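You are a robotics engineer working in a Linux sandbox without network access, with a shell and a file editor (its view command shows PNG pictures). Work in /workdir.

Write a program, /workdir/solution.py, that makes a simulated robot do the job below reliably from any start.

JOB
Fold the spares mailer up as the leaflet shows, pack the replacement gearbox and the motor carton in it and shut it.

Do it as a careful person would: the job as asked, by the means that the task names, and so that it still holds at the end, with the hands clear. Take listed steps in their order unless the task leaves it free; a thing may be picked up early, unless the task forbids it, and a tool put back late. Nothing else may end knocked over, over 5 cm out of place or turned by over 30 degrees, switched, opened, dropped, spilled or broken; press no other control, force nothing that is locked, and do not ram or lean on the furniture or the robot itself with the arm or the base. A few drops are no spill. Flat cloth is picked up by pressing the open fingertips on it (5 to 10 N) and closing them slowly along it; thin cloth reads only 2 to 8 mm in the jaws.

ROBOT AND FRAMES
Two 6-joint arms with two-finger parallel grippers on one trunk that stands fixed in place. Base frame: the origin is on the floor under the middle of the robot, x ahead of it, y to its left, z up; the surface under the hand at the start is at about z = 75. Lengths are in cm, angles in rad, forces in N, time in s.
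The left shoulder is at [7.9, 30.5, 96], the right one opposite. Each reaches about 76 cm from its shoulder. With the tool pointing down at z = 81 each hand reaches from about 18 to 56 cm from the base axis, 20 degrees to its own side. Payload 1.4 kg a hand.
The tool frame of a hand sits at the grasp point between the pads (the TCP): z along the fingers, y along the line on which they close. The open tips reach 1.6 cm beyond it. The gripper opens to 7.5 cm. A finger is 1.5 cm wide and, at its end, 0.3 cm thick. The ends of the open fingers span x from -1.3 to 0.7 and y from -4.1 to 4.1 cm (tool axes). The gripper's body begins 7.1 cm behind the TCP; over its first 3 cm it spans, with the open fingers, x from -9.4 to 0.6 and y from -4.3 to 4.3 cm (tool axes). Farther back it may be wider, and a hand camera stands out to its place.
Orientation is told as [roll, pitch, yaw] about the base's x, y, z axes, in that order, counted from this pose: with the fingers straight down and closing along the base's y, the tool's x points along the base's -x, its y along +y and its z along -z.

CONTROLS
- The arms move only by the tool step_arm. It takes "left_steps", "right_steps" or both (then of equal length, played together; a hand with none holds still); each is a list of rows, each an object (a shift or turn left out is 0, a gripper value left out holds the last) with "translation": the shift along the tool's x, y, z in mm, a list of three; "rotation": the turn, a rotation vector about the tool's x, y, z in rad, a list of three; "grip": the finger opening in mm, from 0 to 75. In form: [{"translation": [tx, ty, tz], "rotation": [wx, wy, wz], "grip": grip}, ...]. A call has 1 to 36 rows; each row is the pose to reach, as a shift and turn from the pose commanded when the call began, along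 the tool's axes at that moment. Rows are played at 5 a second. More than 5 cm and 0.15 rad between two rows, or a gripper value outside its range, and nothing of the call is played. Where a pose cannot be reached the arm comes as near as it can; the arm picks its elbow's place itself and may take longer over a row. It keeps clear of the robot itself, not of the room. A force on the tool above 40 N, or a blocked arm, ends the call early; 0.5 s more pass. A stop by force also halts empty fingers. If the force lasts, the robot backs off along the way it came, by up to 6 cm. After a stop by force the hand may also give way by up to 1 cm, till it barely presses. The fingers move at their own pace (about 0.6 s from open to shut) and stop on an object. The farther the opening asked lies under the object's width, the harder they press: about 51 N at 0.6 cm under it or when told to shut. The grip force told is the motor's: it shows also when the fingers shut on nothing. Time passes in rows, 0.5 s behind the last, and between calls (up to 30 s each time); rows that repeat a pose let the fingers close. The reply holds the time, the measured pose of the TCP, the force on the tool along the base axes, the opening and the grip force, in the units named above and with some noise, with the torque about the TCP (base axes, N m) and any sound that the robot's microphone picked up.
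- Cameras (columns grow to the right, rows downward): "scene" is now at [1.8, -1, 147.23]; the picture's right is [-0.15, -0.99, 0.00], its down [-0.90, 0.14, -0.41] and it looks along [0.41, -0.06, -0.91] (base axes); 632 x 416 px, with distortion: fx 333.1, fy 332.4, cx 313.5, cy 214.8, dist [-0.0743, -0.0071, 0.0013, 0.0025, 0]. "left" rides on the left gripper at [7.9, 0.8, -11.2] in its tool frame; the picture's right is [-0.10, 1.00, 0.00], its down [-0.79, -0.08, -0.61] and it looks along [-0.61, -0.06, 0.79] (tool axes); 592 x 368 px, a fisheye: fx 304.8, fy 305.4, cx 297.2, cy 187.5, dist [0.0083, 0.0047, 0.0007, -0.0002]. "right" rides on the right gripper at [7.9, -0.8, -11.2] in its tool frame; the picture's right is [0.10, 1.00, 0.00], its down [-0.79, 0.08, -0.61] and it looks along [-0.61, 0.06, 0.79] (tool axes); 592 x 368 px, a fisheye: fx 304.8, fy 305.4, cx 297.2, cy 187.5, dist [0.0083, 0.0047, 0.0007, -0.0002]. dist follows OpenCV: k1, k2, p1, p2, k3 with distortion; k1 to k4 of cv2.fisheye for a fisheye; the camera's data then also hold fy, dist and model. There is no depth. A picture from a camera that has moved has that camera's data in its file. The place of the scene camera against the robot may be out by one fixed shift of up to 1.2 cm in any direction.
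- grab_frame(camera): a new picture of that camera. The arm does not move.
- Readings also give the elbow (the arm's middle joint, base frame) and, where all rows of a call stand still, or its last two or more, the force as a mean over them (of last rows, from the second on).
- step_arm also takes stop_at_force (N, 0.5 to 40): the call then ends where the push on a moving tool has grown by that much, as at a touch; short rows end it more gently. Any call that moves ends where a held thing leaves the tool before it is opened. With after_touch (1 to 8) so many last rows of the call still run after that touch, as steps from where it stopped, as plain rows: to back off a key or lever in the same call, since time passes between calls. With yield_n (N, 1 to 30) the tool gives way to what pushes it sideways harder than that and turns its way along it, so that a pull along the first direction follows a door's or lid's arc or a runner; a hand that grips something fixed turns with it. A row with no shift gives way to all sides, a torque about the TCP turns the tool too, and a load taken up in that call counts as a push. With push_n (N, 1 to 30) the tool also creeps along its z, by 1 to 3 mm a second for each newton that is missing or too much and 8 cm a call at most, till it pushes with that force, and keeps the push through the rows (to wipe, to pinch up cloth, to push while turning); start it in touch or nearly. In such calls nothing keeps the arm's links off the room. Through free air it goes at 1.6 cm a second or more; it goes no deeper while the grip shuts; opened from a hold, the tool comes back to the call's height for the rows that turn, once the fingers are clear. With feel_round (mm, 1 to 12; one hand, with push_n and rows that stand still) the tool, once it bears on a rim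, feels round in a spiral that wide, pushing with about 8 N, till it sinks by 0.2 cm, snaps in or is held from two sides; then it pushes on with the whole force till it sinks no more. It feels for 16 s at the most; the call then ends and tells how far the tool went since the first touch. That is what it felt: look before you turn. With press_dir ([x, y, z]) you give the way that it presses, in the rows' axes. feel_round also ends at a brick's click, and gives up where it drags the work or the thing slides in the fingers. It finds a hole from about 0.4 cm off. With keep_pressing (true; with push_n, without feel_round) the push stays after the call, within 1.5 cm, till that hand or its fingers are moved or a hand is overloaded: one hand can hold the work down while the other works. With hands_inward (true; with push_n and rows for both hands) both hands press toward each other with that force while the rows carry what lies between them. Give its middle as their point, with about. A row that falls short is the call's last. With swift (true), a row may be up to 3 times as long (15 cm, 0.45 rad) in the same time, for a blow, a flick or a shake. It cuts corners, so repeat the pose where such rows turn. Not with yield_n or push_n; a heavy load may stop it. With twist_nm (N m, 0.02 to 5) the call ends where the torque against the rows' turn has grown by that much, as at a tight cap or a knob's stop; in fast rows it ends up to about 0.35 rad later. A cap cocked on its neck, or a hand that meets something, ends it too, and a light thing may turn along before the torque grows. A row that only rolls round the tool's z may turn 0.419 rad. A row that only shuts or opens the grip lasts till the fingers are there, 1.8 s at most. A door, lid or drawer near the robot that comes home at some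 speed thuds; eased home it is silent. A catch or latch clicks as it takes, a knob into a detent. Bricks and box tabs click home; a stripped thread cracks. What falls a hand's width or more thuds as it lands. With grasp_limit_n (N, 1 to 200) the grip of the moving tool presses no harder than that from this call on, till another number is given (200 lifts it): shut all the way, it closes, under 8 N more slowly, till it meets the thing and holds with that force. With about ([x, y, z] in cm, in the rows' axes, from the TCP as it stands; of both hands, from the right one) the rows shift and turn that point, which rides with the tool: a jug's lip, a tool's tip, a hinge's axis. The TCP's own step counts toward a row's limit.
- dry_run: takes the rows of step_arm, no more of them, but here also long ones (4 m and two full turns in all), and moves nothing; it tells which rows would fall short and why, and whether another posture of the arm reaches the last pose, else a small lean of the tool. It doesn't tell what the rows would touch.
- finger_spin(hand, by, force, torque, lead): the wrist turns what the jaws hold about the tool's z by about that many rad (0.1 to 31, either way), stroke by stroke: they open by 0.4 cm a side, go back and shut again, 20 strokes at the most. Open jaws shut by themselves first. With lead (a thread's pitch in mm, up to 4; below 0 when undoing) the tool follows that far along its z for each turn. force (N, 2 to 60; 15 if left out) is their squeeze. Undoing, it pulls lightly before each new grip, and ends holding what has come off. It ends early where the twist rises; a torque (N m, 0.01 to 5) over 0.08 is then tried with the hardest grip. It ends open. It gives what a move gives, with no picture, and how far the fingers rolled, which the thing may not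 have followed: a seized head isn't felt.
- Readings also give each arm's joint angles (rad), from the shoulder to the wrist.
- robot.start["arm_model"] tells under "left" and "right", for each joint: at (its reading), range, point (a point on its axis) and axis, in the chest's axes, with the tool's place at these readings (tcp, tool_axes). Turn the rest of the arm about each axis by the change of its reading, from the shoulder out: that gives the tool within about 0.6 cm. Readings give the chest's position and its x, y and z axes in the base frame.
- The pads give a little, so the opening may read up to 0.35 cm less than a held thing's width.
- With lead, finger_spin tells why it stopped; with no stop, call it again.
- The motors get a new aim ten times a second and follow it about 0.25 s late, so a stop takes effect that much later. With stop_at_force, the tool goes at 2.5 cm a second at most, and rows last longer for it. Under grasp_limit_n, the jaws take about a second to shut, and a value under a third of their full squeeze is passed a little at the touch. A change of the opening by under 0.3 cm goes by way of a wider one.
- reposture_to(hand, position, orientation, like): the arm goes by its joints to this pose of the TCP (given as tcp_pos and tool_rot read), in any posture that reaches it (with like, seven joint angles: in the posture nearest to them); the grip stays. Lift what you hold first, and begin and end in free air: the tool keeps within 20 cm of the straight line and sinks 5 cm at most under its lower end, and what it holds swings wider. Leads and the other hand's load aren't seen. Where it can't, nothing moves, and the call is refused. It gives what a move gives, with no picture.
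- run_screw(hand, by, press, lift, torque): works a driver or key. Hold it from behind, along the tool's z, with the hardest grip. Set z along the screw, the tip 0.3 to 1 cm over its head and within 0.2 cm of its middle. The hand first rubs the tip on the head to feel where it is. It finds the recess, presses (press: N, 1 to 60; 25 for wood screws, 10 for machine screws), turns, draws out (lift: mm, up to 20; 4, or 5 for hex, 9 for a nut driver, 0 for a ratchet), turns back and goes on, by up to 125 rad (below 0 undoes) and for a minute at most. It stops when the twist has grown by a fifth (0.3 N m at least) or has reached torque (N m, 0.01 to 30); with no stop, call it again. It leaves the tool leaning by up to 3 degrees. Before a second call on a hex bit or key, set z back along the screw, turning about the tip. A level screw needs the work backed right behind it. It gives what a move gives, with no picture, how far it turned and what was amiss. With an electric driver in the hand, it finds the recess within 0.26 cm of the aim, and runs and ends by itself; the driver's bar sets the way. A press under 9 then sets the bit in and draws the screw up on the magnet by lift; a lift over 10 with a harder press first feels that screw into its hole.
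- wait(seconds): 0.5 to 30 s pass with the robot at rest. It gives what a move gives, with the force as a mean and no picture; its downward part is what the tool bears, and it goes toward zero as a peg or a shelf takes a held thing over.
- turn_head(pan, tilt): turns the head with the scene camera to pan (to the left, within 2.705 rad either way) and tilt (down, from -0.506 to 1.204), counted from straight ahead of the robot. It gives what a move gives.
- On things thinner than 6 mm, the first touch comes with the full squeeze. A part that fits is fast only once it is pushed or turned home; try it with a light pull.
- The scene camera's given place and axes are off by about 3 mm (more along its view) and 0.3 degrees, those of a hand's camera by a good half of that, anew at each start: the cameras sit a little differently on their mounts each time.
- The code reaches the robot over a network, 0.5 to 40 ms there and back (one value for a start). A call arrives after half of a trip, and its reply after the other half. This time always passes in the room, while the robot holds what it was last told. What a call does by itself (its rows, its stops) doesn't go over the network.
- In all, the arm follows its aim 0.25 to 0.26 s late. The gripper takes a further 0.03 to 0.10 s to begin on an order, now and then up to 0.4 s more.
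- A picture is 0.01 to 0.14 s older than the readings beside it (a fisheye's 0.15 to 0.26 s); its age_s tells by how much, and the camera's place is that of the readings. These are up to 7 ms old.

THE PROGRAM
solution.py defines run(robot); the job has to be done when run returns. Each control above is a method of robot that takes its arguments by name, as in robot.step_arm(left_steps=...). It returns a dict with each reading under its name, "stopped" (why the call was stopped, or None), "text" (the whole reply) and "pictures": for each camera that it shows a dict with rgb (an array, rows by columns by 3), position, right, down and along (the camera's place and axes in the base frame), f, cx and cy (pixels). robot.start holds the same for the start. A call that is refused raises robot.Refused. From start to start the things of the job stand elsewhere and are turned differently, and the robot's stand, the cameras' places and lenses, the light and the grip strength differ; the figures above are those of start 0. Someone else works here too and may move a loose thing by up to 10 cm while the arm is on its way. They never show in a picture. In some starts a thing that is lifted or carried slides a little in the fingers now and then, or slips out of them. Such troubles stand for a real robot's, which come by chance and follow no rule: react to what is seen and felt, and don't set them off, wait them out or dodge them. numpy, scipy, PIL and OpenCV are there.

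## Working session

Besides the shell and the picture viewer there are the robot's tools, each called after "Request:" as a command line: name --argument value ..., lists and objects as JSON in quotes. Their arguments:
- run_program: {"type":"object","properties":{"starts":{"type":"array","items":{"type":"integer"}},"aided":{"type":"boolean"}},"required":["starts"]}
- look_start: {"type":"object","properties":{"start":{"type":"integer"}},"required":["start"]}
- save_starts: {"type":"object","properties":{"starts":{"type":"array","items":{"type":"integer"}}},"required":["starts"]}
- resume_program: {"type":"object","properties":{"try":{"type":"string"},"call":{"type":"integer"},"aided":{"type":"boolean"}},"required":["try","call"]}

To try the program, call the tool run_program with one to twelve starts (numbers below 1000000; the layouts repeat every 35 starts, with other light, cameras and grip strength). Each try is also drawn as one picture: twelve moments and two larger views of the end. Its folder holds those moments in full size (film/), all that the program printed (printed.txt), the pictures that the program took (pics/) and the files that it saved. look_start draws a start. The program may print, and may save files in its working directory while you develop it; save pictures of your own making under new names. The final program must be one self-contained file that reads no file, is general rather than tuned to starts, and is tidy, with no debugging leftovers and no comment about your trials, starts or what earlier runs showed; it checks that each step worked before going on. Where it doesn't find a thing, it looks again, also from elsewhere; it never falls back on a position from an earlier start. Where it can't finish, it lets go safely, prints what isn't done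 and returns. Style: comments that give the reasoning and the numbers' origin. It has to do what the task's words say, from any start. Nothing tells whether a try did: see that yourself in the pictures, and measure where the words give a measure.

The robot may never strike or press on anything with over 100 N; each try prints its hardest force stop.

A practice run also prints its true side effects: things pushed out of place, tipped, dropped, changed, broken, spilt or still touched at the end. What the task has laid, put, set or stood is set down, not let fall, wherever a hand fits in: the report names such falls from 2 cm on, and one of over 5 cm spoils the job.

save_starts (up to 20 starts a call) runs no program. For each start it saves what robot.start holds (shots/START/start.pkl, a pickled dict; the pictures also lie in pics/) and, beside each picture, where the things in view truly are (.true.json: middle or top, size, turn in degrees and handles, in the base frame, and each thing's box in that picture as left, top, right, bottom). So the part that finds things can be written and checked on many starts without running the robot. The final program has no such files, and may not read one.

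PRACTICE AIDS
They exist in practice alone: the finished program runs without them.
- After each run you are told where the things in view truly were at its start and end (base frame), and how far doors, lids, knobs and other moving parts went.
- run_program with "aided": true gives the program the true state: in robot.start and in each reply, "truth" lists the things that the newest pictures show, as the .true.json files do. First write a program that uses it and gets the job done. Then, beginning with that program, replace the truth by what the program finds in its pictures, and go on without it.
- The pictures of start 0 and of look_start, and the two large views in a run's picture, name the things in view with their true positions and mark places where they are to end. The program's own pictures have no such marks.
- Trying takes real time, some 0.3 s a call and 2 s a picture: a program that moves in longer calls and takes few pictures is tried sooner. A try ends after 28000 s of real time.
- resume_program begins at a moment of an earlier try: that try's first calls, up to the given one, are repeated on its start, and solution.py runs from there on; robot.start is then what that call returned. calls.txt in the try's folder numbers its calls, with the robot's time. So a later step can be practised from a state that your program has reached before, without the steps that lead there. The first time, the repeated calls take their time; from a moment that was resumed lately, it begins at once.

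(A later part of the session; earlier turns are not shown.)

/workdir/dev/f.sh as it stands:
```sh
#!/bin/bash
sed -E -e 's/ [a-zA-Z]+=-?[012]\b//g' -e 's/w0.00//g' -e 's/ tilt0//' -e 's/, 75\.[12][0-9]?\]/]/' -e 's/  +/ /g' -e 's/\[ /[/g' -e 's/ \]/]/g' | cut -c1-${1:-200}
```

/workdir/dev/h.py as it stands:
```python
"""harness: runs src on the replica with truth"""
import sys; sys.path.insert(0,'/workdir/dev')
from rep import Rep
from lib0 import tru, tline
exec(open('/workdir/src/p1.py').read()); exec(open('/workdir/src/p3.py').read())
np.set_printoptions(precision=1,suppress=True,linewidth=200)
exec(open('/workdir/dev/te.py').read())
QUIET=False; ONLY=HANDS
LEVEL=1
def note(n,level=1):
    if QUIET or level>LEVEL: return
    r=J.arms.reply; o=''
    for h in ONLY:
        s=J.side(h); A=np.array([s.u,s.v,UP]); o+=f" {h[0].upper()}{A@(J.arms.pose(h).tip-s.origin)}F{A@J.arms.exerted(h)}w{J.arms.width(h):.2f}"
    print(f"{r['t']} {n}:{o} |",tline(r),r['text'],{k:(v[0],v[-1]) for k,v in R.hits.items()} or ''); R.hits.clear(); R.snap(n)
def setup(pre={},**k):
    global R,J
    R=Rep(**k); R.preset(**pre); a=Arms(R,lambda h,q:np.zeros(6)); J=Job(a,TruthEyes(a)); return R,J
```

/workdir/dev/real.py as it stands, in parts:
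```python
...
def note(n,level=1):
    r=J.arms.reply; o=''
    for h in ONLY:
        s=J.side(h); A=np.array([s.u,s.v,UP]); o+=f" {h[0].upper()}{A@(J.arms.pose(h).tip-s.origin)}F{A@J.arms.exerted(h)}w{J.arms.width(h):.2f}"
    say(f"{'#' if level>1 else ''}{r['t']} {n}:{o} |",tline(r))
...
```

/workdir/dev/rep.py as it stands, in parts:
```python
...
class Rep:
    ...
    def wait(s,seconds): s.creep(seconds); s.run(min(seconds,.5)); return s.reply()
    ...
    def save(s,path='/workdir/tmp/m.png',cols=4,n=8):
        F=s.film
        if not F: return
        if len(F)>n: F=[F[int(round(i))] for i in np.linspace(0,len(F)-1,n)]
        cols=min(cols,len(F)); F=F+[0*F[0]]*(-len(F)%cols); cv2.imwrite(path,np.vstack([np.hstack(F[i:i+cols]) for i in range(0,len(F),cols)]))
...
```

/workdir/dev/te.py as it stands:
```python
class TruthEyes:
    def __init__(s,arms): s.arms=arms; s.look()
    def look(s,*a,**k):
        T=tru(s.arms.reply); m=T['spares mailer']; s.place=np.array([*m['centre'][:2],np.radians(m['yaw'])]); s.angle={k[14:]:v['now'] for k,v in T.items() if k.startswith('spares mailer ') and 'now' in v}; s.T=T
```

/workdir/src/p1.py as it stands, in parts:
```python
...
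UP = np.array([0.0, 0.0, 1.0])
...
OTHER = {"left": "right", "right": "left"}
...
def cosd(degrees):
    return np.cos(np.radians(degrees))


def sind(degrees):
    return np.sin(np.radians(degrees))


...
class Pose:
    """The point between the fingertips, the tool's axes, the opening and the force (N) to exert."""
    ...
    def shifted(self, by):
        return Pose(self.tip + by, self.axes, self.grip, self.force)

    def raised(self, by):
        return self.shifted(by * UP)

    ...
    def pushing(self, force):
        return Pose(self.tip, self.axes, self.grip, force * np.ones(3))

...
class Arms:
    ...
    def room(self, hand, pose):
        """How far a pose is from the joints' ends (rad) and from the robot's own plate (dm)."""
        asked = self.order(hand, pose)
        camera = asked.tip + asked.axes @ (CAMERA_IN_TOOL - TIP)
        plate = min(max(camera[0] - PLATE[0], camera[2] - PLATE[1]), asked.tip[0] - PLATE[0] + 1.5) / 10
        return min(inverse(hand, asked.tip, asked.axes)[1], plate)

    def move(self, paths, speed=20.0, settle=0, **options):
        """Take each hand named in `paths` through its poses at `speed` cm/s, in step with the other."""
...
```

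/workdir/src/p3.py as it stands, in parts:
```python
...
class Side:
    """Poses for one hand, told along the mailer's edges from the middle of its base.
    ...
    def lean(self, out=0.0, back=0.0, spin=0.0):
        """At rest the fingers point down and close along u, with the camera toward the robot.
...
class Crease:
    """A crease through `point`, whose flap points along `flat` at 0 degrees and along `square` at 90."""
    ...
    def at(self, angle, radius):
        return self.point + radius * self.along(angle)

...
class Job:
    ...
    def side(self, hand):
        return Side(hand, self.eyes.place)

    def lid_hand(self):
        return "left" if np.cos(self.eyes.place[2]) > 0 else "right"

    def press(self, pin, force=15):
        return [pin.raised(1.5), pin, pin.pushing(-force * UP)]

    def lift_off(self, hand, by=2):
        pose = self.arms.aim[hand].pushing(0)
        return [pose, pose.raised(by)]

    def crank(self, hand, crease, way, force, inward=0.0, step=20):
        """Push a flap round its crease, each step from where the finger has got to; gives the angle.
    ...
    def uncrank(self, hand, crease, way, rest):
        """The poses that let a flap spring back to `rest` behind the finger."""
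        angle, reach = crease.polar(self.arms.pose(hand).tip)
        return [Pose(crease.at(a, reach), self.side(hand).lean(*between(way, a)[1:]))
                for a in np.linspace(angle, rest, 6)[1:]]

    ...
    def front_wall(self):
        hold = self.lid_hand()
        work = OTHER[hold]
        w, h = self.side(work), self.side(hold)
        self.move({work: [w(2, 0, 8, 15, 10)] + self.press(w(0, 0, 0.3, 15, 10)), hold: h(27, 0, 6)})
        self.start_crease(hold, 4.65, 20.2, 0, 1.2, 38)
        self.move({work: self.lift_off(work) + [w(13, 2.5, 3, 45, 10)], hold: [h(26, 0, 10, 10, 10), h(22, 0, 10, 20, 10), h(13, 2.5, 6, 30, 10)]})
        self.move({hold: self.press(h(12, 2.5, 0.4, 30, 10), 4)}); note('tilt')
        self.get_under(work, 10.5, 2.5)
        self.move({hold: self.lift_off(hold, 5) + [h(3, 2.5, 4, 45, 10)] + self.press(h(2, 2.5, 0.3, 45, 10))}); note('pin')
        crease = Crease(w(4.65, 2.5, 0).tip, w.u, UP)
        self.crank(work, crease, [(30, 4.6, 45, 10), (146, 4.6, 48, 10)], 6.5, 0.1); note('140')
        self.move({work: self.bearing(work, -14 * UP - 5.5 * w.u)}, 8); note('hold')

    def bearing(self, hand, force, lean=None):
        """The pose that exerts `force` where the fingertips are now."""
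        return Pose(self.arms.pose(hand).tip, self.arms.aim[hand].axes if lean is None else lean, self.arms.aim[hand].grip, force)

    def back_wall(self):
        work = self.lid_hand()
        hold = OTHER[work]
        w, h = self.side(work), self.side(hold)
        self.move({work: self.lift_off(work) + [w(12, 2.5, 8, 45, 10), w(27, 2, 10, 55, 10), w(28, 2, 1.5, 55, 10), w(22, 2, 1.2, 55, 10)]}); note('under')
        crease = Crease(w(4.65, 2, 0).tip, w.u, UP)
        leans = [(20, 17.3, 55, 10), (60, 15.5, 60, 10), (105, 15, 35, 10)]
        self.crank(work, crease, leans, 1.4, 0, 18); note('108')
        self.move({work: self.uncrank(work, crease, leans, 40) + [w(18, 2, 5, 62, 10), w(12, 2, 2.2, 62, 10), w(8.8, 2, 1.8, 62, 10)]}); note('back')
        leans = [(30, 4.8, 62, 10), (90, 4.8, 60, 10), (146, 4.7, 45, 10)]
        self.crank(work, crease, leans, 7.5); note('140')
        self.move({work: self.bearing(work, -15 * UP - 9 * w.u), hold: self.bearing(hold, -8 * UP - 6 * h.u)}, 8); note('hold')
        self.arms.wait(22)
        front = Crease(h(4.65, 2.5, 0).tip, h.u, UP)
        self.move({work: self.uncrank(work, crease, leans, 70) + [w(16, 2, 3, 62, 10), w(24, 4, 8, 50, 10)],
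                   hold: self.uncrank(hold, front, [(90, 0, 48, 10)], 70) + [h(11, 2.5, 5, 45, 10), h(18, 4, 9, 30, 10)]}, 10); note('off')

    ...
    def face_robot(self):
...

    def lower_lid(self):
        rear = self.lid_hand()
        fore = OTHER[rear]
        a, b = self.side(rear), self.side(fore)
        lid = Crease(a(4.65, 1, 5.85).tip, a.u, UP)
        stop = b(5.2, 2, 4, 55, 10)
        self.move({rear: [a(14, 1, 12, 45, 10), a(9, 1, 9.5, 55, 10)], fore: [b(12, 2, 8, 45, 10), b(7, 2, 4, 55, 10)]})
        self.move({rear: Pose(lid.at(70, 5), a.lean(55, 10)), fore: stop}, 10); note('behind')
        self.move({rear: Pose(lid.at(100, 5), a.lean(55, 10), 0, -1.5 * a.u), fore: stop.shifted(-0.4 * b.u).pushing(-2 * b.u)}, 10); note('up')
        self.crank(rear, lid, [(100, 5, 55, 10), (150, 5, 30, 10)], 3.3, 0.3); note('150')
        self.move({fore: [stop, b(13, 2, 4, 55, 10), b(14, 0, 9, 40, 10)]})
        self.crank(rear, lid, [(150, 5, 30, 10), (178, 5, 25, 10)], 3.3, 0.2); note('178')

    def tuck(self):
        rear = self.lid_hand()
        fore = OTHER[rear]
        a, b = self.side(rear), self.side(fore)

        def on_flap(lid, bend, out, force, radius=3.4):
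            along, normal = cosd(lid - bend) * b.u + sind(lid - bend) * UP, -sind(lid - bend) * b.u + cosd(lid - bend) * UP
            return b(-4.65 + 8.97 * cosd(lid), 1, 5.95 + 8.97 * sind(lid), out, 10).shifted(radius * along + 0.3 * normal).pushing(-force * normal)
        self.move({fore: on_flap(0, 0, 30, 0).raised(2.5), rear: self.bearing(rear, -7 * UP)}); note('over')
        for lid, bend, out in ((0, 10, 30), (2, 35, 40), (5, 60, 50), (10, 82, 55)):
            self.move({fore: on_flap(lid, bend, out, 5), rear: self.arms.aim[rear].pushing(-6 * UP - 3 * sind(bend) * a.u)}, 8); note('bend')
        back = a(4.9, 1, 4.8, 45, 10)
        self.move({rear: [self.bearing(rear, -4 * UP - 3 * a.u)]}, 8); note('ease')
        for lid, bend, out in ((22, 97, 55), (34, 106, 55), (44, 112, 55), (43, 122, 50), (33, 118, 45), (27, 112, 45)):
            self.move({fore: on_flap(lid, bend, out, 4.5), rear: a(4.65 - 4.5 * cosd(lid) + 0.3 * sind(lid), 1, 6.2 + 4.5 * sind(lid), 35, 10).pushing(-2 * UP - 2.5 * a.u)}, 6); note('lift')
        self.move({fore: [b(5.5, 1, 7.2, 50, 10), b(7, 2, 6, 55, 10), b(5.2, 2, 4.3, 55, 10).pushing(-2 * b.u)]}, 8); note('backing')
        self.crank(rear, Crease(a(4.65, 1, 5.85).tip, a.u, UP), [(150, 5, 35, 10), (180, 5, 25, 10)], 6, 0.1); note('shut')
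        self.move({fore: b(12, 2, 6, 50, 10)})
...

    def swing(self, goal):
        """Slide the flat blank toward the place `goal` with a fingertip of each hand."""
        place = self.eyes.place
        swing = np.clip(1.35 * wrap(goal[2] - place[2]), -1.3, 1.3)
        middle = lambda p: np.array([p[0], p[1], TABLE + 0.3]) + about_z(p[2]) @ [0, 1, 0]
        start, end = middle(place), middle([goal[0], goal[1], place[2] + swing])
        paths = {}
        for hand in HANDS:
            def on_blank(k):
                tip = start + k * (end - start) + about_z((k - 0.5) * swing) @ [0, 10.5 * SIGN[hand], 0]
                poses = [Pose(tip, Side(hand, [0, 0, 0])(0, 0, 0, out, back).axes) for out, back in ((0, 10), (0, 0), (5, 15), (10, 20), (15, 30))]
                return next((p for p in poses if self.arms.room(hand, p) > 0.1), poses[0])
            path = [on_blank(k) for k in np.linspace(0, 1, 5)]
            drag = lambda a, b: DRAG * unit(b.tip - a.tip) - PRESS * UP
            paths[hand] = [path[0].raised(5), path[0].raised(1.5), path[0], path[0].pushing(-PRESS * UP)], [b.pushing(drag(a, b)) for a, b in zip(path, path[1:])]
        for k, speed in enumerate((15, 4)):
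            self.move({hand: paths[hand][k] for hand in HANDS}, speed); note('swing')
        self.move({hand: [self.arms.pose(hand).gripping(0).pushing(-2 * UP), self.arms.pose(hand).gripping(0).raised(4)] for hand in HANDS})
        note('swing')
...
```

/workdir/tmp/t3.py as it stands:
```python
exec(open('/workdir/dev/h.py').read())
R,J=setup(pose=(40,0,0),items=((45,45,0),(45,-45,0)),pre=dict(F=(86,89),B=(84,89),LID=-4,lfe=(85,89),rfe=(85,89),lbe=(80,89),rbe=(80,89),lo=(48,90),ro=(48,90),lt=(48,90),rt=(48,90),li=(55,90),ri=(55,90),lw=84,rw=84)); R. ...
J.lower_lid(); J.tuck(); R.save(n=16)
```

View /workdir/tmp/m.png

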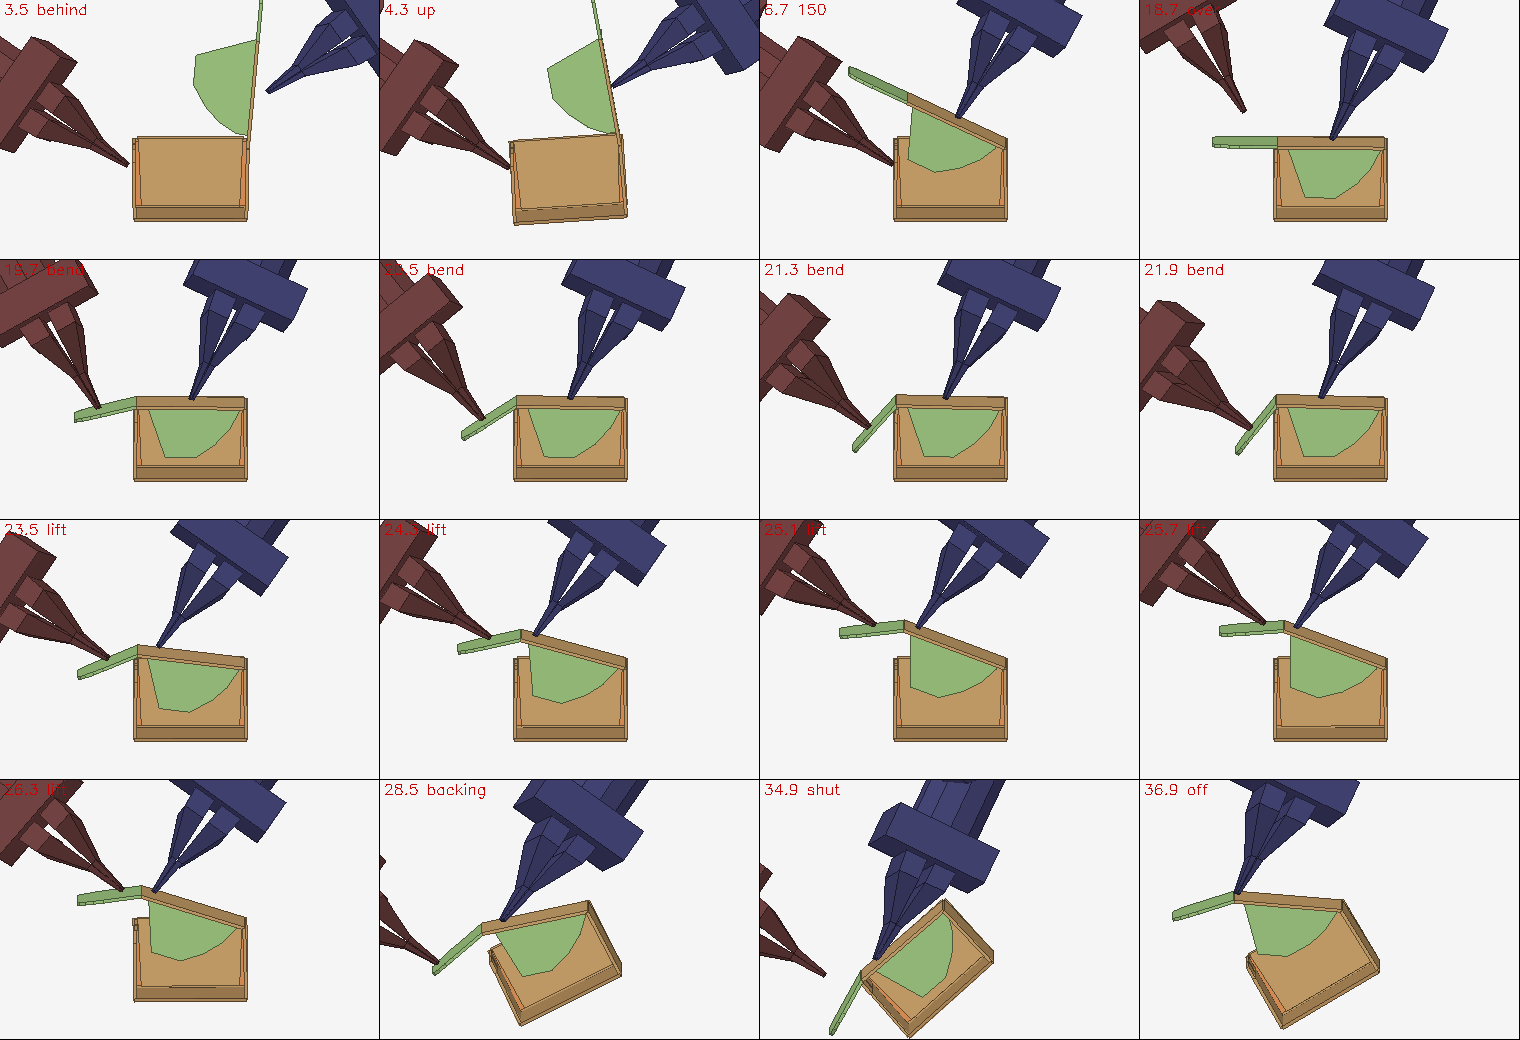

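```bash
cd /workdir
cat > tmp/a.py <<'E'
exec(open('/workdir/dev/h.py').read())
R,J=setup(pose=(38,0,180))
for x in (32,38,44):
  for y in (-15,-10,-5,0):
    s=Side('left',[x,y,0]); print(x,y,[(o,b,round(J.arms.room('left',s(0,0,.3,o,b).pushing(-15*UP)),2)) for o,b in ((15,10),(25,10),(25,25),(35,15),(45,10),(60,10))])
E
python3 tmp/a.py | sed 's/np.float64//g'
```

```text
32 -15 [(15, 10, (0.17)), (25, 10, (0.12)), (25, 25, (-0.22)), (35, 15, (-0.05)), (45, 10, (0.04)), (60, 10, (0.03))]
32 -10 [(15, 10, (0.16)), (25, 10, (0.11)), (25, 25, (-0.23)), (35, 15, (-0.05)), (45, 10, (0.04)), (60, 10, (0.04))]
32 -5 [(15, 10, (0.16)), (25, 10, (0.11)), (25, 25, (-0.25)), (35, 15, (-0.06)), (45, 10, (0.05)), (60, 10, (0.06))]
32 0 [(15, 10, (0.15)), (25, 10, (0.11)), (25, 25, (-0.27)), (35, 15, (-0.06)), (45, 10, (0.07)), (60, 10, (0.1))]
38 -15 [(15, 10, (0.41)), (25, 10, (0.7)), (25, 25, (0.33)), (35, 15, (0.52)), (45, 10, (0.61)), (60, 10, (0.59))]
38 -10 [(15, 10, (0.74)), (25, 10, (0.69)), (25, 25, (0.31)), (35, 15, (0.51)), (45, 10, (0.62)), (60, 10, (0.61))]
38 -5 [(15, 10, (0.73)), (25, 10, (0.69)), (25, 25, (0.3)), (35, 15, (0.51)), (45, 10, (0.63)), (60, 10, (0.63))]
38 0 [(15, 10, (0.73)), (25, 10, (0.69)), (25, 25, (0.29)), (35, 15, (0.52)), (45, 10, (0.65)), (60, 10, (0.67))]
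44 -15 [(15, 10, (0.0)), (25, 10, (0.31)), (25, 25, (0.79)), (35, 15, (0.78)), (45, 10, (0.85)), (60, 10, (0.83))]
44 -10 [(15, 10, (0.34)), (25, 10, (0.65)), (25, 25, (0.87)), (35, 15, (1.02)), (45, 10, (0.98)), (60, 10, (0.91))]
44 -5 [(15, 10, (0.67)), (25, 10, (0.95)), (25, 25, (0.86)), (35, 15, (1.09)), (45, 10, (1.06)), (60, 10, (0.92))]
44 0 [(15, 10, (0.95)), (25, 10, (1.12)), (25, 25, (0.85)), (35, 15, (1.1)), (45, 10, (1.09)), (60, 10, (0.87))]
```

```bash
cd /workdir && python3 - <<'E'
s=open('src/p3.py').read()
old=s[s.index("        self.move({work: self.lift_off(work) + [w(13, 2.5, 3, 45, 10)]"):s.index("        self.move({hold: self.press(h(12, 2.5, 0.4, 30, 10), 4)})")]
s=s.replace(old,'''        self.move({work: self.lift_off(work) + [w(-15, 1.5, 3.5, 35, 10)], hold: [h(26.5, 1.5, 1.5, 45, 10), h(26, 1.5, 0.6, 45, 10), h(23.3, 1.5, 0.6, 45, 10)]})
        self.move({work: self.press(w(-15, 1.5, 0.4, 35, 10), 13)}); note('pin')
        crease, way = Crease(h(19.5, 1.5, 0).tip, h.u, UP), [(30, 4, 45, 10), (112, 4, 48, 10)]
        self.crank(hold, crease, way, 4.2, 0.1); note('112')
        self.move({hold: self.uncrank(hold, crease, way, 35) + [h(26, 2, 4, 45, 10), h(25, 2, 11, 30, 10)]})
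        self.move({work: self.lift_off(work, 4) + [w(0, 2.5, 8, 45, 10), w(13, 2.5, 3, 45, 10)], hold: [h(25, 2, 11, 30, 10)] * 2 + [h(16, 2.5, 11, 25, 10), h(12, 2.5, 3, 25, 10)]}); note('over')
''').replace("h(12, 2.5, 0.4, 30, 10), 4)","h(12, 2.5, 0.4, 25, 10), 4)")
s=s.replace("[w(12, 2.5, 8, 45, 10), w(27, 2, 10, 55, 10), w(28, 2, 1.5, 55, 10), w(22, 2, 1.2, 55, 10)]","[w(10, 2.5, 11, 45, 10), w(25, 2, 11, 55, 10), w(24, 2, 1.2, 55, 10), w(18, 2, 0.7, 55, 10)]")
s=s.replace("[(20, 17.3, 55, 10), (60, 15.5, 60, 10), (105, 15, 35, 10)]","[(20, 13, 55, 10), (50, 12, 62, 10), (90, 12, 55, 10)]").replace("leans, 1.4, 0, 18)","leans, 2, 0, 20)")
s=s.replace("crease, leans, 40) + [w(18, 2, 5, 62, 10), w(12","crease, leans, 30) + [w(12")
s=s.replace("""        self.arms.wait(22)
""","""        self.arms.wait(20)
        self.move({hold: self.bearing(hold, -8 * UP - 6 * h.u, h.lean(22, 10))}, 8, settle=10); note('lid')
""").replace("[(90, 0, 48, 10)]","[(90, 0, 48, 10), (140, 0, 30, 10)]")
a=s.index('    def lower_lid'); b=s.index('    def swing(self, goal):')
s=s[:a]+'''    def lower_lid(self):
        rear = self.lid_hand()
        fore = OTHER[rear]
        a, b = self.side(rear), self.side(fore)
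        lid, way = Crease(a(4.65, 0, 5.85).tip, a.u, UP), [(100, 5.5, 55, 10), (158, 5.5, 30, 10)]
        stop = b(5.2, 0, 3.7, 58, 10)
        self.move({rear: [a(18, 0, 12, 45, 10), a(11, 0, 8, 58, 10)], fore: [b(12, 0, 8, 45, 10), b(7, 0, 3.7, 58, 10)]})
        self.move({rear: Pose(lid.at(60, 5.5), a.lean(58, 10)), fore: stop}, 10); note('behind')
        self.move({rear: Pose(lid.at(95, 5.2), a.lean(55, 10), 0, -1.5 * a.u), fore: stop.shifted(-0.4 * b.u).pushing(-2 * b.u)}, 10); note('up')
        self.crank(rear, lid, way, 3, 0.35); self.arms.wait(8); note('158')
        self.move({rear: self.uncrank(rear, lid, way, 105) + [a(8, 0, 8, 50, 10), a(6, 0, 4.5, 50, 10)], fore: [stop] * 4 + [b(11, 0, 5, 55, 10), b(11, 0, 16, 30, 10)]}); note('free')

    def tuck(self):
        rear = self.lid_hand()
        fore = OTHER[rear]
        a, b = self.side(rear), self.side(fore)

        def on_flap(lid, bend, out, force, radius=3.2):
            along, normal = cosd(lid - bend) * b.u + sind(lid - bend) * UP, -sind(lid - bend) * b.u + cosd(lid - bend) * UP
            return b(-4.8 + 8.97 * cosd(lid), 0, 5.95 + 8.97 * sind(lid), out, 10).shifted(radius * along + 0.3 * normal).pushing(-force * (cosd(lid) * b.u + sind(lid) * UP))
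        back = a(5.1, 0, 4.5, 50, 10)
        self.move({fore: on_flap(60, 50, 30, 0).raised(1.5), rear: back}); note('over')
        for lid, bend, out, force in ((50, 60, 35, 1), (44, 80, 45, 2.5), (44, 100, 55, 4), (44, 120, 55, 5), (34, 118, 50, 5), (25, 110, 45, 4.5)):
            self.move({fore: on_flap(lid, bend, out, force), rear: back.pushing(-force * cosd(lid) * a.u)}, 6); note('bend')
        self.move({fore: [b(5.5, 0, 7.5, 45, 10), b(6, 0, 12, 30, 10), b(2.5, 0, 12, 25, 10)], rear: back}, 8); note('let go')
        self.move({fore: [b(2.8, 0, 8.5, 25, 10).pushing(-3 * UP), b(3, 0, 6.2, 25, 10).pushing(-5 * UP), b(3, 0, 6.2, 25, 10).pushing(-10 * UP)], rear: [back, back, back.shifted(3 * a.u)]}, 6); note('shut')
        self.arms.wait(20)
        self.move({fore: self.lift_off(fore, 5)}); note('off')

'''+s[b:]
open('src/p3.py','w').write(s)
E
sed -i 's/LID=-4,/LID=-15,T=55,/' tmp/t3.py
time python3 tmp/t3.py 2>&1 | sed -E 's/ [lr]([fb]e|[oti])=[0-9]+//g'| dev/f.sh 
```

```text
3.9 behind: L[7.5 0.3 10.4]F[-0.7 -0.7 -0.4] R[5.3 0.2 3.9]F[-1.9 -0.7 -1.2] | M[40.0, 0.0] -0.0 F=89 B=89 LID=-15 T=55 lw=84 rw=84 
4.7 up: L[4.2 0.3 11.3]F[-2.5 -0.9 -1.6] R[4.9 0.2 3.9]F[-4.1 -0.7 -1.4] | M[40.07, 0.18, 75.44] -0.4 tilt4 F=91 B=91 T=55 lw=84 rw=84 
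8.4 158: L[0.5 0.2 8.2]F[-4.4 -1. -8.3] R[4.9 0.1 3.6]F[-2.9 -0.2 -0.3] | M[40.16, -0.04] -0.7 F=91 B=91 LID=62 T=54 lw=88 rw=88 
11.4 free: L[6.1 0. 4.7]F[-1.5 -0.6 -1.4] R[11. -0.1 16.]F[0.5 0.2 -0.2] | M[40.18, -0.11] -0.7 F=91 B=91 LID=32 T=55 lw=87 rw=87 
12.4 over: L[5.2 0.2 4.7]F[-1.7 -0.6 -1.5] R[2.9 0.3 16.2]F[-0.3 -0.5 -0.9] | M[40.18, -0.11] -0.7 F=91 B=91 LID=32 T=55 lw=87 rw=87 
13.6 bend: L[5.1 0.2 4.7]F[-1.8 -0.5 -1.2] R[4.1 0.2 12.7]F[-1.5 -0.3 -1.2] | M[40.23, 0.04] -0.7 F=91 B=91 LID=38 T=62 lw=87 rw=87 
14.4 bend: L[5.1 0.2 4.7]F[-2.8 -0.5 -1.1] R[4.5 0.2 10.4]F[-2.9 -0.3 -1.5] | M[40.26, 0.21] -0.6 F=91 B=91 LID=47 T=78 lw=87 rw=87 
15.2 bend: L[5.1 0.2 4.7]F[-3.9 -0.5 -1.1] R[4. 0.2 9.3]F[-4.6 -0.5 -2.1] | M[40.26, 0.21] -0.6 F=91 B=91 LID=49 T=97 lw=87 rw=87 
16.0 bend: L[5.1 0.2 4.7]F[-4.6 -0.5 -1.1] R[3.3 0.1 8.9]F[-7.5 -1. -4.8] | M[40.27, 0.21] -0.6 F=91 B=91 LID=50 T=112 lw=87 rw=87 
16.6 bend: L[5.1 0.2 4.7]F[-5.2 -0.5 -1.1] R[3.6 0.1 7.9]F[-6. -0.5 -4.5] | M[40.27, 0.22] -0.6 F=91 B=91 LID=56 T=114 lw=88 rw=88 
17.2 bend: L[5.1 0.1 4.7]F[-5.1 -0.5 -1.1] R[4. 0.1 7.]F[-5.3 -0.5 -4.] | M[40.27, 0.23] -0.5 F=91 B=91 LID=63 T=109 lw=88 rw=88 
19.2 let go: L[5.2 0.1 4.6]F[-1.2 -0.4 -1.] R[3. -0.3 12.4]F[-1.6 -0. -2.4] | M[40.33, 0.25] -0.4 F=82 B=91 LID=34 T=80 lw=88 rw=88 
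21.6 shut: L[8. -0.3 4.3]F[1.5 0.7 1.4] R[5.4 1.8 3.2]F[0. 0.2 -1.8] | M[39.92, 1.45] -5.7 F=90 B=91 LID=36 T=63 lw=88 rw=88 
23.3 off: L[8. -0.2 4.3]F[1.4 0.6 1.3] R[3.2 -0.3 11.]F[-0.1 0.6 0.5] | M[39.95, 1.5] -5.4 F=90 B=91 LID=29 T=57 lw=88 rw=88 
real	0m5.028s
user	0m5.147s
sys	0m0.055s
```

View /workdir/tmp/m.png

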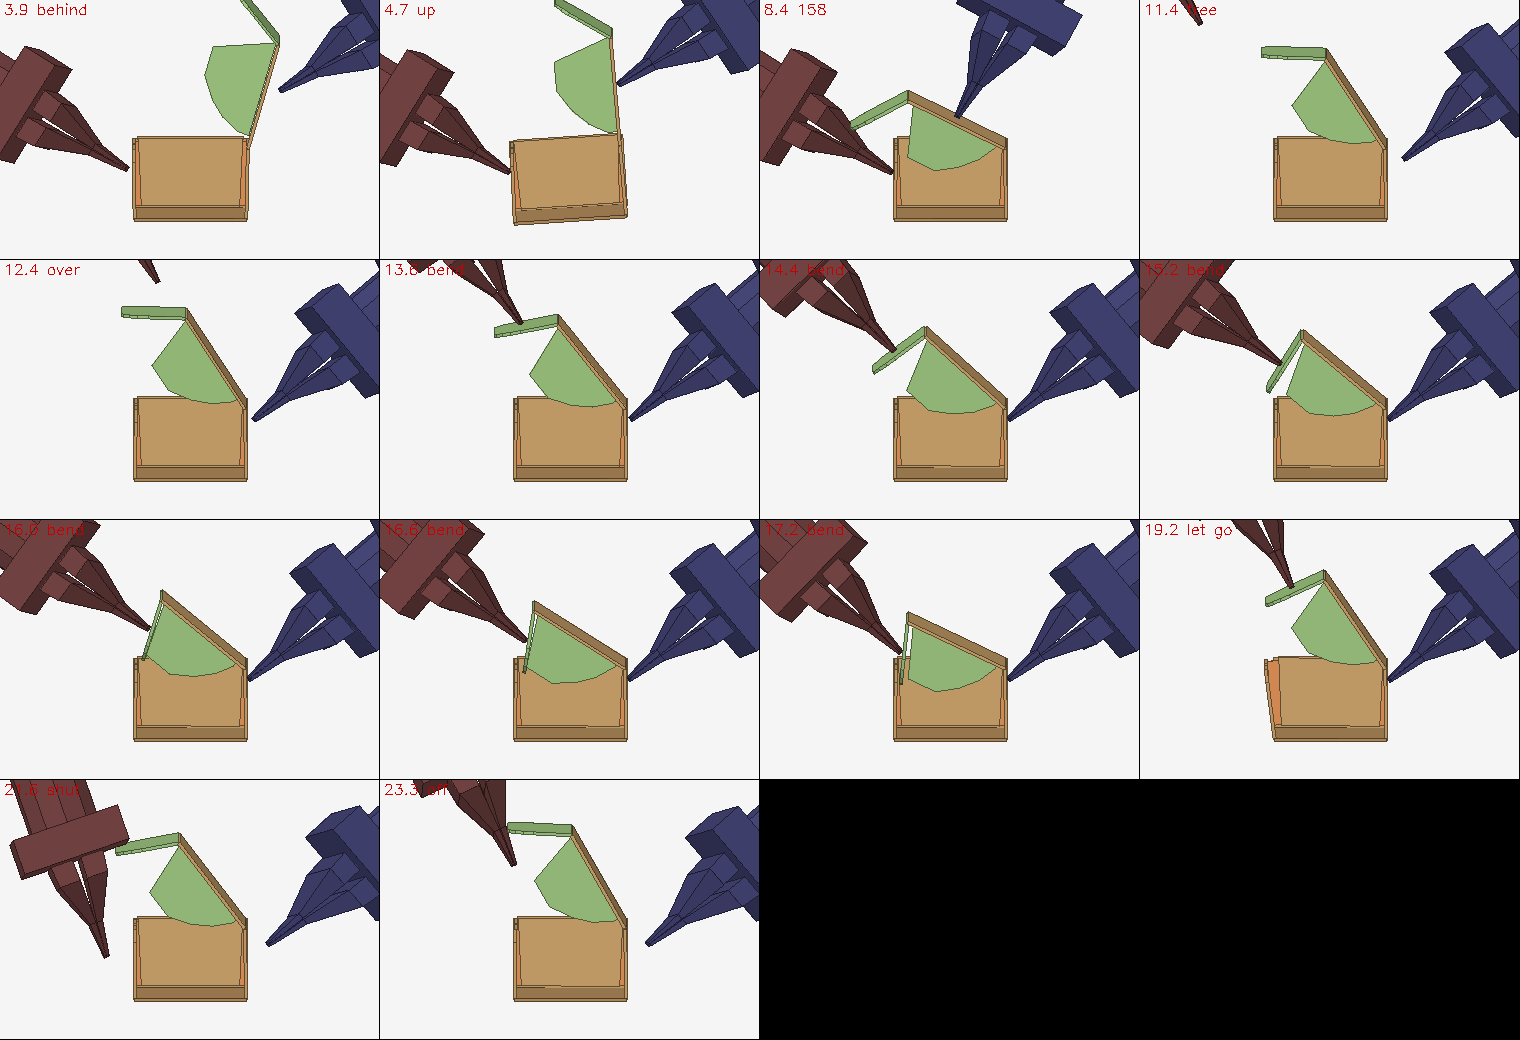

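```bash
cd /workdir && python3 - <<'E'
s=open('src/p3.py').read()
s=s.replace("(158, 5.5, 30, 10)]","(148, 5.5, 35, 10)]")
old=s[s.index("        self.crank(rear, lid, way, 3, 0.35)"):s.index("    def tuck(self)")]
s=s.replace(old,'''        self.crank(rear, lid, way, 3, 0.35); note('148')
        self.move({fore: [stop, b(13, 0, 3, 58, 10)], rear: self.bearing(rear, -3.5 * UP - 0.5 * a.u)})
        self.move({rear: Pose(lid.at(174, 5.3), a.lean(25, 10), 0, -6 * UP), fore: b(14, 0, 13, 40, 10)}, 10); note('shut')
        self.arms.wait(15)
        self.move({rear: self.uncrank(rear, lid, way, 115) + [a(8, 0, 8, 50, 10), a(6, 0, 4.5, 50, 10)]}); note('free')

''')
s=s.replace("on_flap(60, 50, 30, 0).raised(1.5)","on_flap(48, 52, 35, 0).raised(1.5)").replace("((50, 60, 35, 1), (44, 80","((45, 62, 35, 1), (44, 80")
old=s[s.index("        self.move({fore: [b(5.5, 0, 7.5, 45, 10)"):s.index("    def swing(self")]
s=s.replace(old,'''        self.move({fore: [b(4.5, 0, 6.7, 45, 10).pushing(-1 * UP), b(7, 0, 6.7, 45, 10)], rear: back}, 6); note('let go')
        self.move({fore: [b(7, 0, 13, 30, 10), b(1.5, 0, 13, 15, 10)]})
        self.move({fore: [b(2.2, 0, 8.5, 15, 10).pushing(-3 * UP), b(2.6, 0, 6.2, 15, 10).pushing(-5 * UP), b(2.6, 0, 6.2, 15, 10).pushing(-10 * UP)], rear: [back, back, back.shifted(3 * a.u)]}, 6); note('shut')
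        self.arms.wait(3)
        self.move({fore: self.lift_off(fore, 5)}); note('off')

''')
open('src/p3.py','w').write(s)
E
sed -i 's/R.save(n=16)/R.film=R.film[-8:]; R.save(n=8)/' tmp/t3.py
time python3 tmp/t3.py 2>&1 | sed -E 's/ [lr]([fb]e|[otiw])=[0-9]+//g'| dev/f.sh
cat > tmp/t.py <<'E'
exec(open('/workdir/dev/h.py').read())
R,J=setup(pose=(37.6,1.5,-173),items=((45,45,0),(45,-45,0))); R.views=[(90,10,380,260,7,(0,6,9))]
J.front_wall(); J.eyes.look(); J.back_wall(); J.eyes.look(); hold=J.face_robot(); J.eyes.look()
R.film=R.film[3:6]+R.film[-9:]; R.save(n=12)
E
time python3 tmp/t.py 2>&1 | dev/f.sh
```

```text
3.9 behind: L[7.5 0.3 10.4]F[-0.7 -0.7 -0.4] R[5.3 0.2 3.9]F[-1.9 -0.7 -1.2] | M[40.0, 0.0] -0.0 F=89 B=89 LID=-15 T=55 
4.7 up: L[4.2 0.3 11.3]F[-2.5 -0.9 -1.6] R[4.9 0.2 3.9]F[-4.1 -0.7 -1.4] | M[40.07, 0.18, 75.44] -0.4 tilt4 F=91 B=91 T=55 
7.1 148: L[0.7 0.3 8.3]F[-2.8 -0.2 -4.6] R[4.8 0.1 3.9]F[-3. -0.4 -0.9] | M[40.13, 0.07] -0.5 F=91 B=91 LID=61 T=55 
9.7 shut: L[-0.1 0.3 6.5]F[-1.1 -0.7 -7.8] R[14. -0.1 13.]F[0.8 0.4 -0.1] | M[40.06, -0.21] -0.3 F=91 B=91 LID=86 T=55 
12.8 free: L[6.1 -0. 4.7]F[-1.6 -0.5 -1.1] R[14. -0.1 13.]F[0.6 0.3 -0.] | M[40.19, -0.4] -0.3 F=91 B=91 LID=50 T=55 
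13.8 over: L[5.2 0.2 4.7]F[-1.7 -0.6 -1.5] R[4.4 0.2 14.4]F[-0.2 -0.4 -0.9] | M[40.19, -0.4] -0.3 F=91 B=91 LID=50 T=55 
14.8 bend: L[5.1 0.2 4.7]F[-1.8 -0.5 -1.2] R[4.4 0.3 11.8]F[-0.6 -0.5 -1.] | M[40.19, -0.4] -0.3 F=91 B=91 LID=49 T=55 
15.6 bend: L[5. 0.2 4.8]F[-2. -0.3 -0.7] R[4.5 0.3 10.2]F[-2.4 -0.3 -0.8] | M[40.14, 0.04] -0.9 F=91 B=91 LID=57 T=62 
16.4 bend: L[5.1 0.1 4.8]F[-3.8 -0.5 -1.2] R[4.4 0.3 8.9]F[-6.1 -0.8 -2.] | M[40.16, 0.05] -0.9 tilt2 F=91 B=91 LID=65 T=79 
17.2 bend: L[5.4 0.1 4.7]F[-6.4 -0.9 -2.2] R[3.9 0.2 8.4]F[-9.7 -1.4 -4.9] | M[40.2, 0.08, 75.57] -0.8 tilt5 F=91 B=91 LID=71 T=88 
17.8 bend: L[5.4 0.1 4.7]F[-7. -0.9 -2.2] R[4.2 0.2 7.5]F[-8.5 -0.9 -4.9] | M[40.22, 0.07, 75.4] -0.8 tilt3 F=91 B=89 LID=77 T=83 
18.4 bend: L[5.4 0. 4.7]F[-6.6 -0.7 -2.] R[4.5 0. 6.7]F[-7.3 -0.6 -4.4] | M[40.34, 0.27] -0.0 F=91 B=88 LID=80 T=78 
19.6 let go: L[5.2 0.1 4.7]F[-1.7 -0.6 -1.4] R[6.8 -0.4 6.7]F[1.1 0.7 0.9] | M[40.35, 0.34] 0.1 F=91 B=91 LID=68 T=61 
23.8 shut: L[8. -0.3 4.3]F[1.5 0.7 1.4] R[2.7 0.7 6.5]F[-0.7 -1.2 -12.2] | M[40.24, 0.33] 0.0 F=91 B=91 LID=87 T=47 
25.5 off: L[8. -0.2 4.3]F[1.4 0.6 1.3] R[2.3 -0.1 11.2]F[0.9 0.1 0.3] | M[40.72, -0.22] 1.9 F=91 B=91 LID=52 T=54 
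6.9 butt: L[0.2 0.1 0.4]F[-3.8 -0.3 -16.1] R[25. -0.1 0.]F[-7.5 0. -4.] | M[37.6, 1.51] -173.0 
10.7 lift: L[0.2 0.1 0.4]F[-3.7 -0.3 -16.] R[19.1 -0.1 12.2]F[-3.8 0. -0.8] | M[37.6, 1.51] -173.0 B=5 LID=47 T=7 
12.7 let go: L[0.2 0.1 0.4]F[-0.4 -0.3 -16.] R[26.5 0. 3.2]F[-0.6 -0.2 -1.1] | M[37.59, 1.51] -173.0 LID=18 
17.3 pin: L[-15.1 1.3 0.4]F[0.2 0.1 -12.7] R[23.7 1.6 0.2]F[-0.7 -0.3 0.6] | M[37.62, 1.08, 77.85] -172.7 tilt15 LID=15 T=20 
23.7 112: L[-15. 1.4 0.4]F[-0.1 0.1 -13.] R[18.3 1.6 3.5]F[-6.2 -0.5 -2.] | M[37.6, 1.21, 77.69] -172.9 tilt14 LID=14 T=114 
28.9 over: L[12.9 2.1 3.1]F[0.3 0.5 0.6] R[12. 2.5 3.2]F[-0.6 -0.5 -1.8] | M[37.56, 1.56] -172.9 LID=18 T=56 
30.3 tilt: L[12.9 2.2 3.1]F[0.2 0.5 0.5] R[12.1 2.4 0.4]F[-0.5 -0.2 -4.7] | M[37.59, 1.15, 77.85] -172.9 tilt15 LID=15 T=56 
31.7 under: L[9.3 2.7 0.6]F[-2.4 -0.6 -2.4] R[12.1 2.4 0.4]F[-0.5 -0.2 -4.7] | M[37.58, 1.18, 77.72] -172.9 tilt14 LID=15 T=56 
34.7 pin: L[9.6 2.6 0.2]F[-1.4 -0.1 -0.2] R[2.1 2.4 0.6]F[-1.6 -0.3 -16.4] | M[37.61, 1.57, 75.34] -173.0 tilt3 F=10 B=3 LID=18 T=56 
44.3 140: L[1.5 2.8 2.7]F[-12.4 -0.9 -13.3] R[2.2 2.4 0.4]F[-1.8 -0.3 -16.5] | M[37.55, 1.42] -172.4 F=143 LID=18 T=56 
45.3 hold: L[1.5 2.8 2.7]F[-5.6 -0.2 -13.7] R[2.2 2.4 0.4]F[-1.9 -0.3 -16.6] | M[37.52, 1.36] -172.4 F=143 LID=18 T=56 
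48.9 under: L[1.6 2.8 2.7]F[-5. -0.1 -13.4] R[18.1 2.1 0.5]F[-0.5 -0.7 0.2] | M[37.47, 1.26] -172.6 F=143 LID=18 T=56 
52.9 108: L[1.6 2.8 2.6]F[-4.3 -0.1 -13.] R[4.6 1.9 12.1]F[-2.4 0.1 -1.] | M[37.41, 1.11] -173.4 F=143 B=69 LID=44 T=56 
54.9 back: L[1.6 2.9 2.6]F[-4.6 -0.1 -13.2] R[9.7 2.2 2.7]F[-10.7 -3.8 -5.9] | M[37.4, 1.15] -173.3 F=143 B=32 LID=23 T=56 
60.5 140: L[1.7 2.9 2.5]F[-5.1 -0.2 -13.6] R[1.3 2. 3.2]F[-11.1 -1.3 -13.6] | M[37.33, 1.2] -173.1 F=143 B=141 LID=-22 T=23 
61.5 hold: L[1.7 2.9 2.8]F[-7. -0.4 -9.4] R[1. 2. 3.2]F[-7.3 0.2 -14.1] | M[37.29, 1.48] -172.7 F=143 B=141 LID=-23 T=23 
65.0 lid: L[0.6 3. 3.6]F[-4.5 -0.6 -8.3] R[1. 2.1 3.2]F[-7.4 0.2 -14.] | M[37.28, 1.52] -172.2 F=143 B=141 LID=-55 T=28 
68.8 off: L[17.7 4.2 8.9]F[2.3 0.2 2.4] R[23.8 4. 7.9]F[1.7 0.7 1.] | M[37.3, 1.54] -172.1 F=87 B=84 LID=-24 T=36 
73.8 pinch: L[17.6 3.8 8.9]F[1.7 0.2 1.8] R[-5.1 3.7 3.9]F[-0.1 -0.5 -0.7]w0.24 | M[37.29, 1.59] -172.2 F=84 B=83 LID=-24 T=36 
77.0 turned: L[17.6 3.8 8.9]F[1.5 0.2 1.6] R[4.8 1.4 4.]F[-0.2 0.4 -0.4]w0.21 | M[41.72, 0.17] -90.4 F=83 B=81 LID=-25 T=36 
real	0m5.555s
user	0m5.686s
sys	0m0.052s

real	0m15.049s
user	0m15.212s
sys	0m0.027s
```

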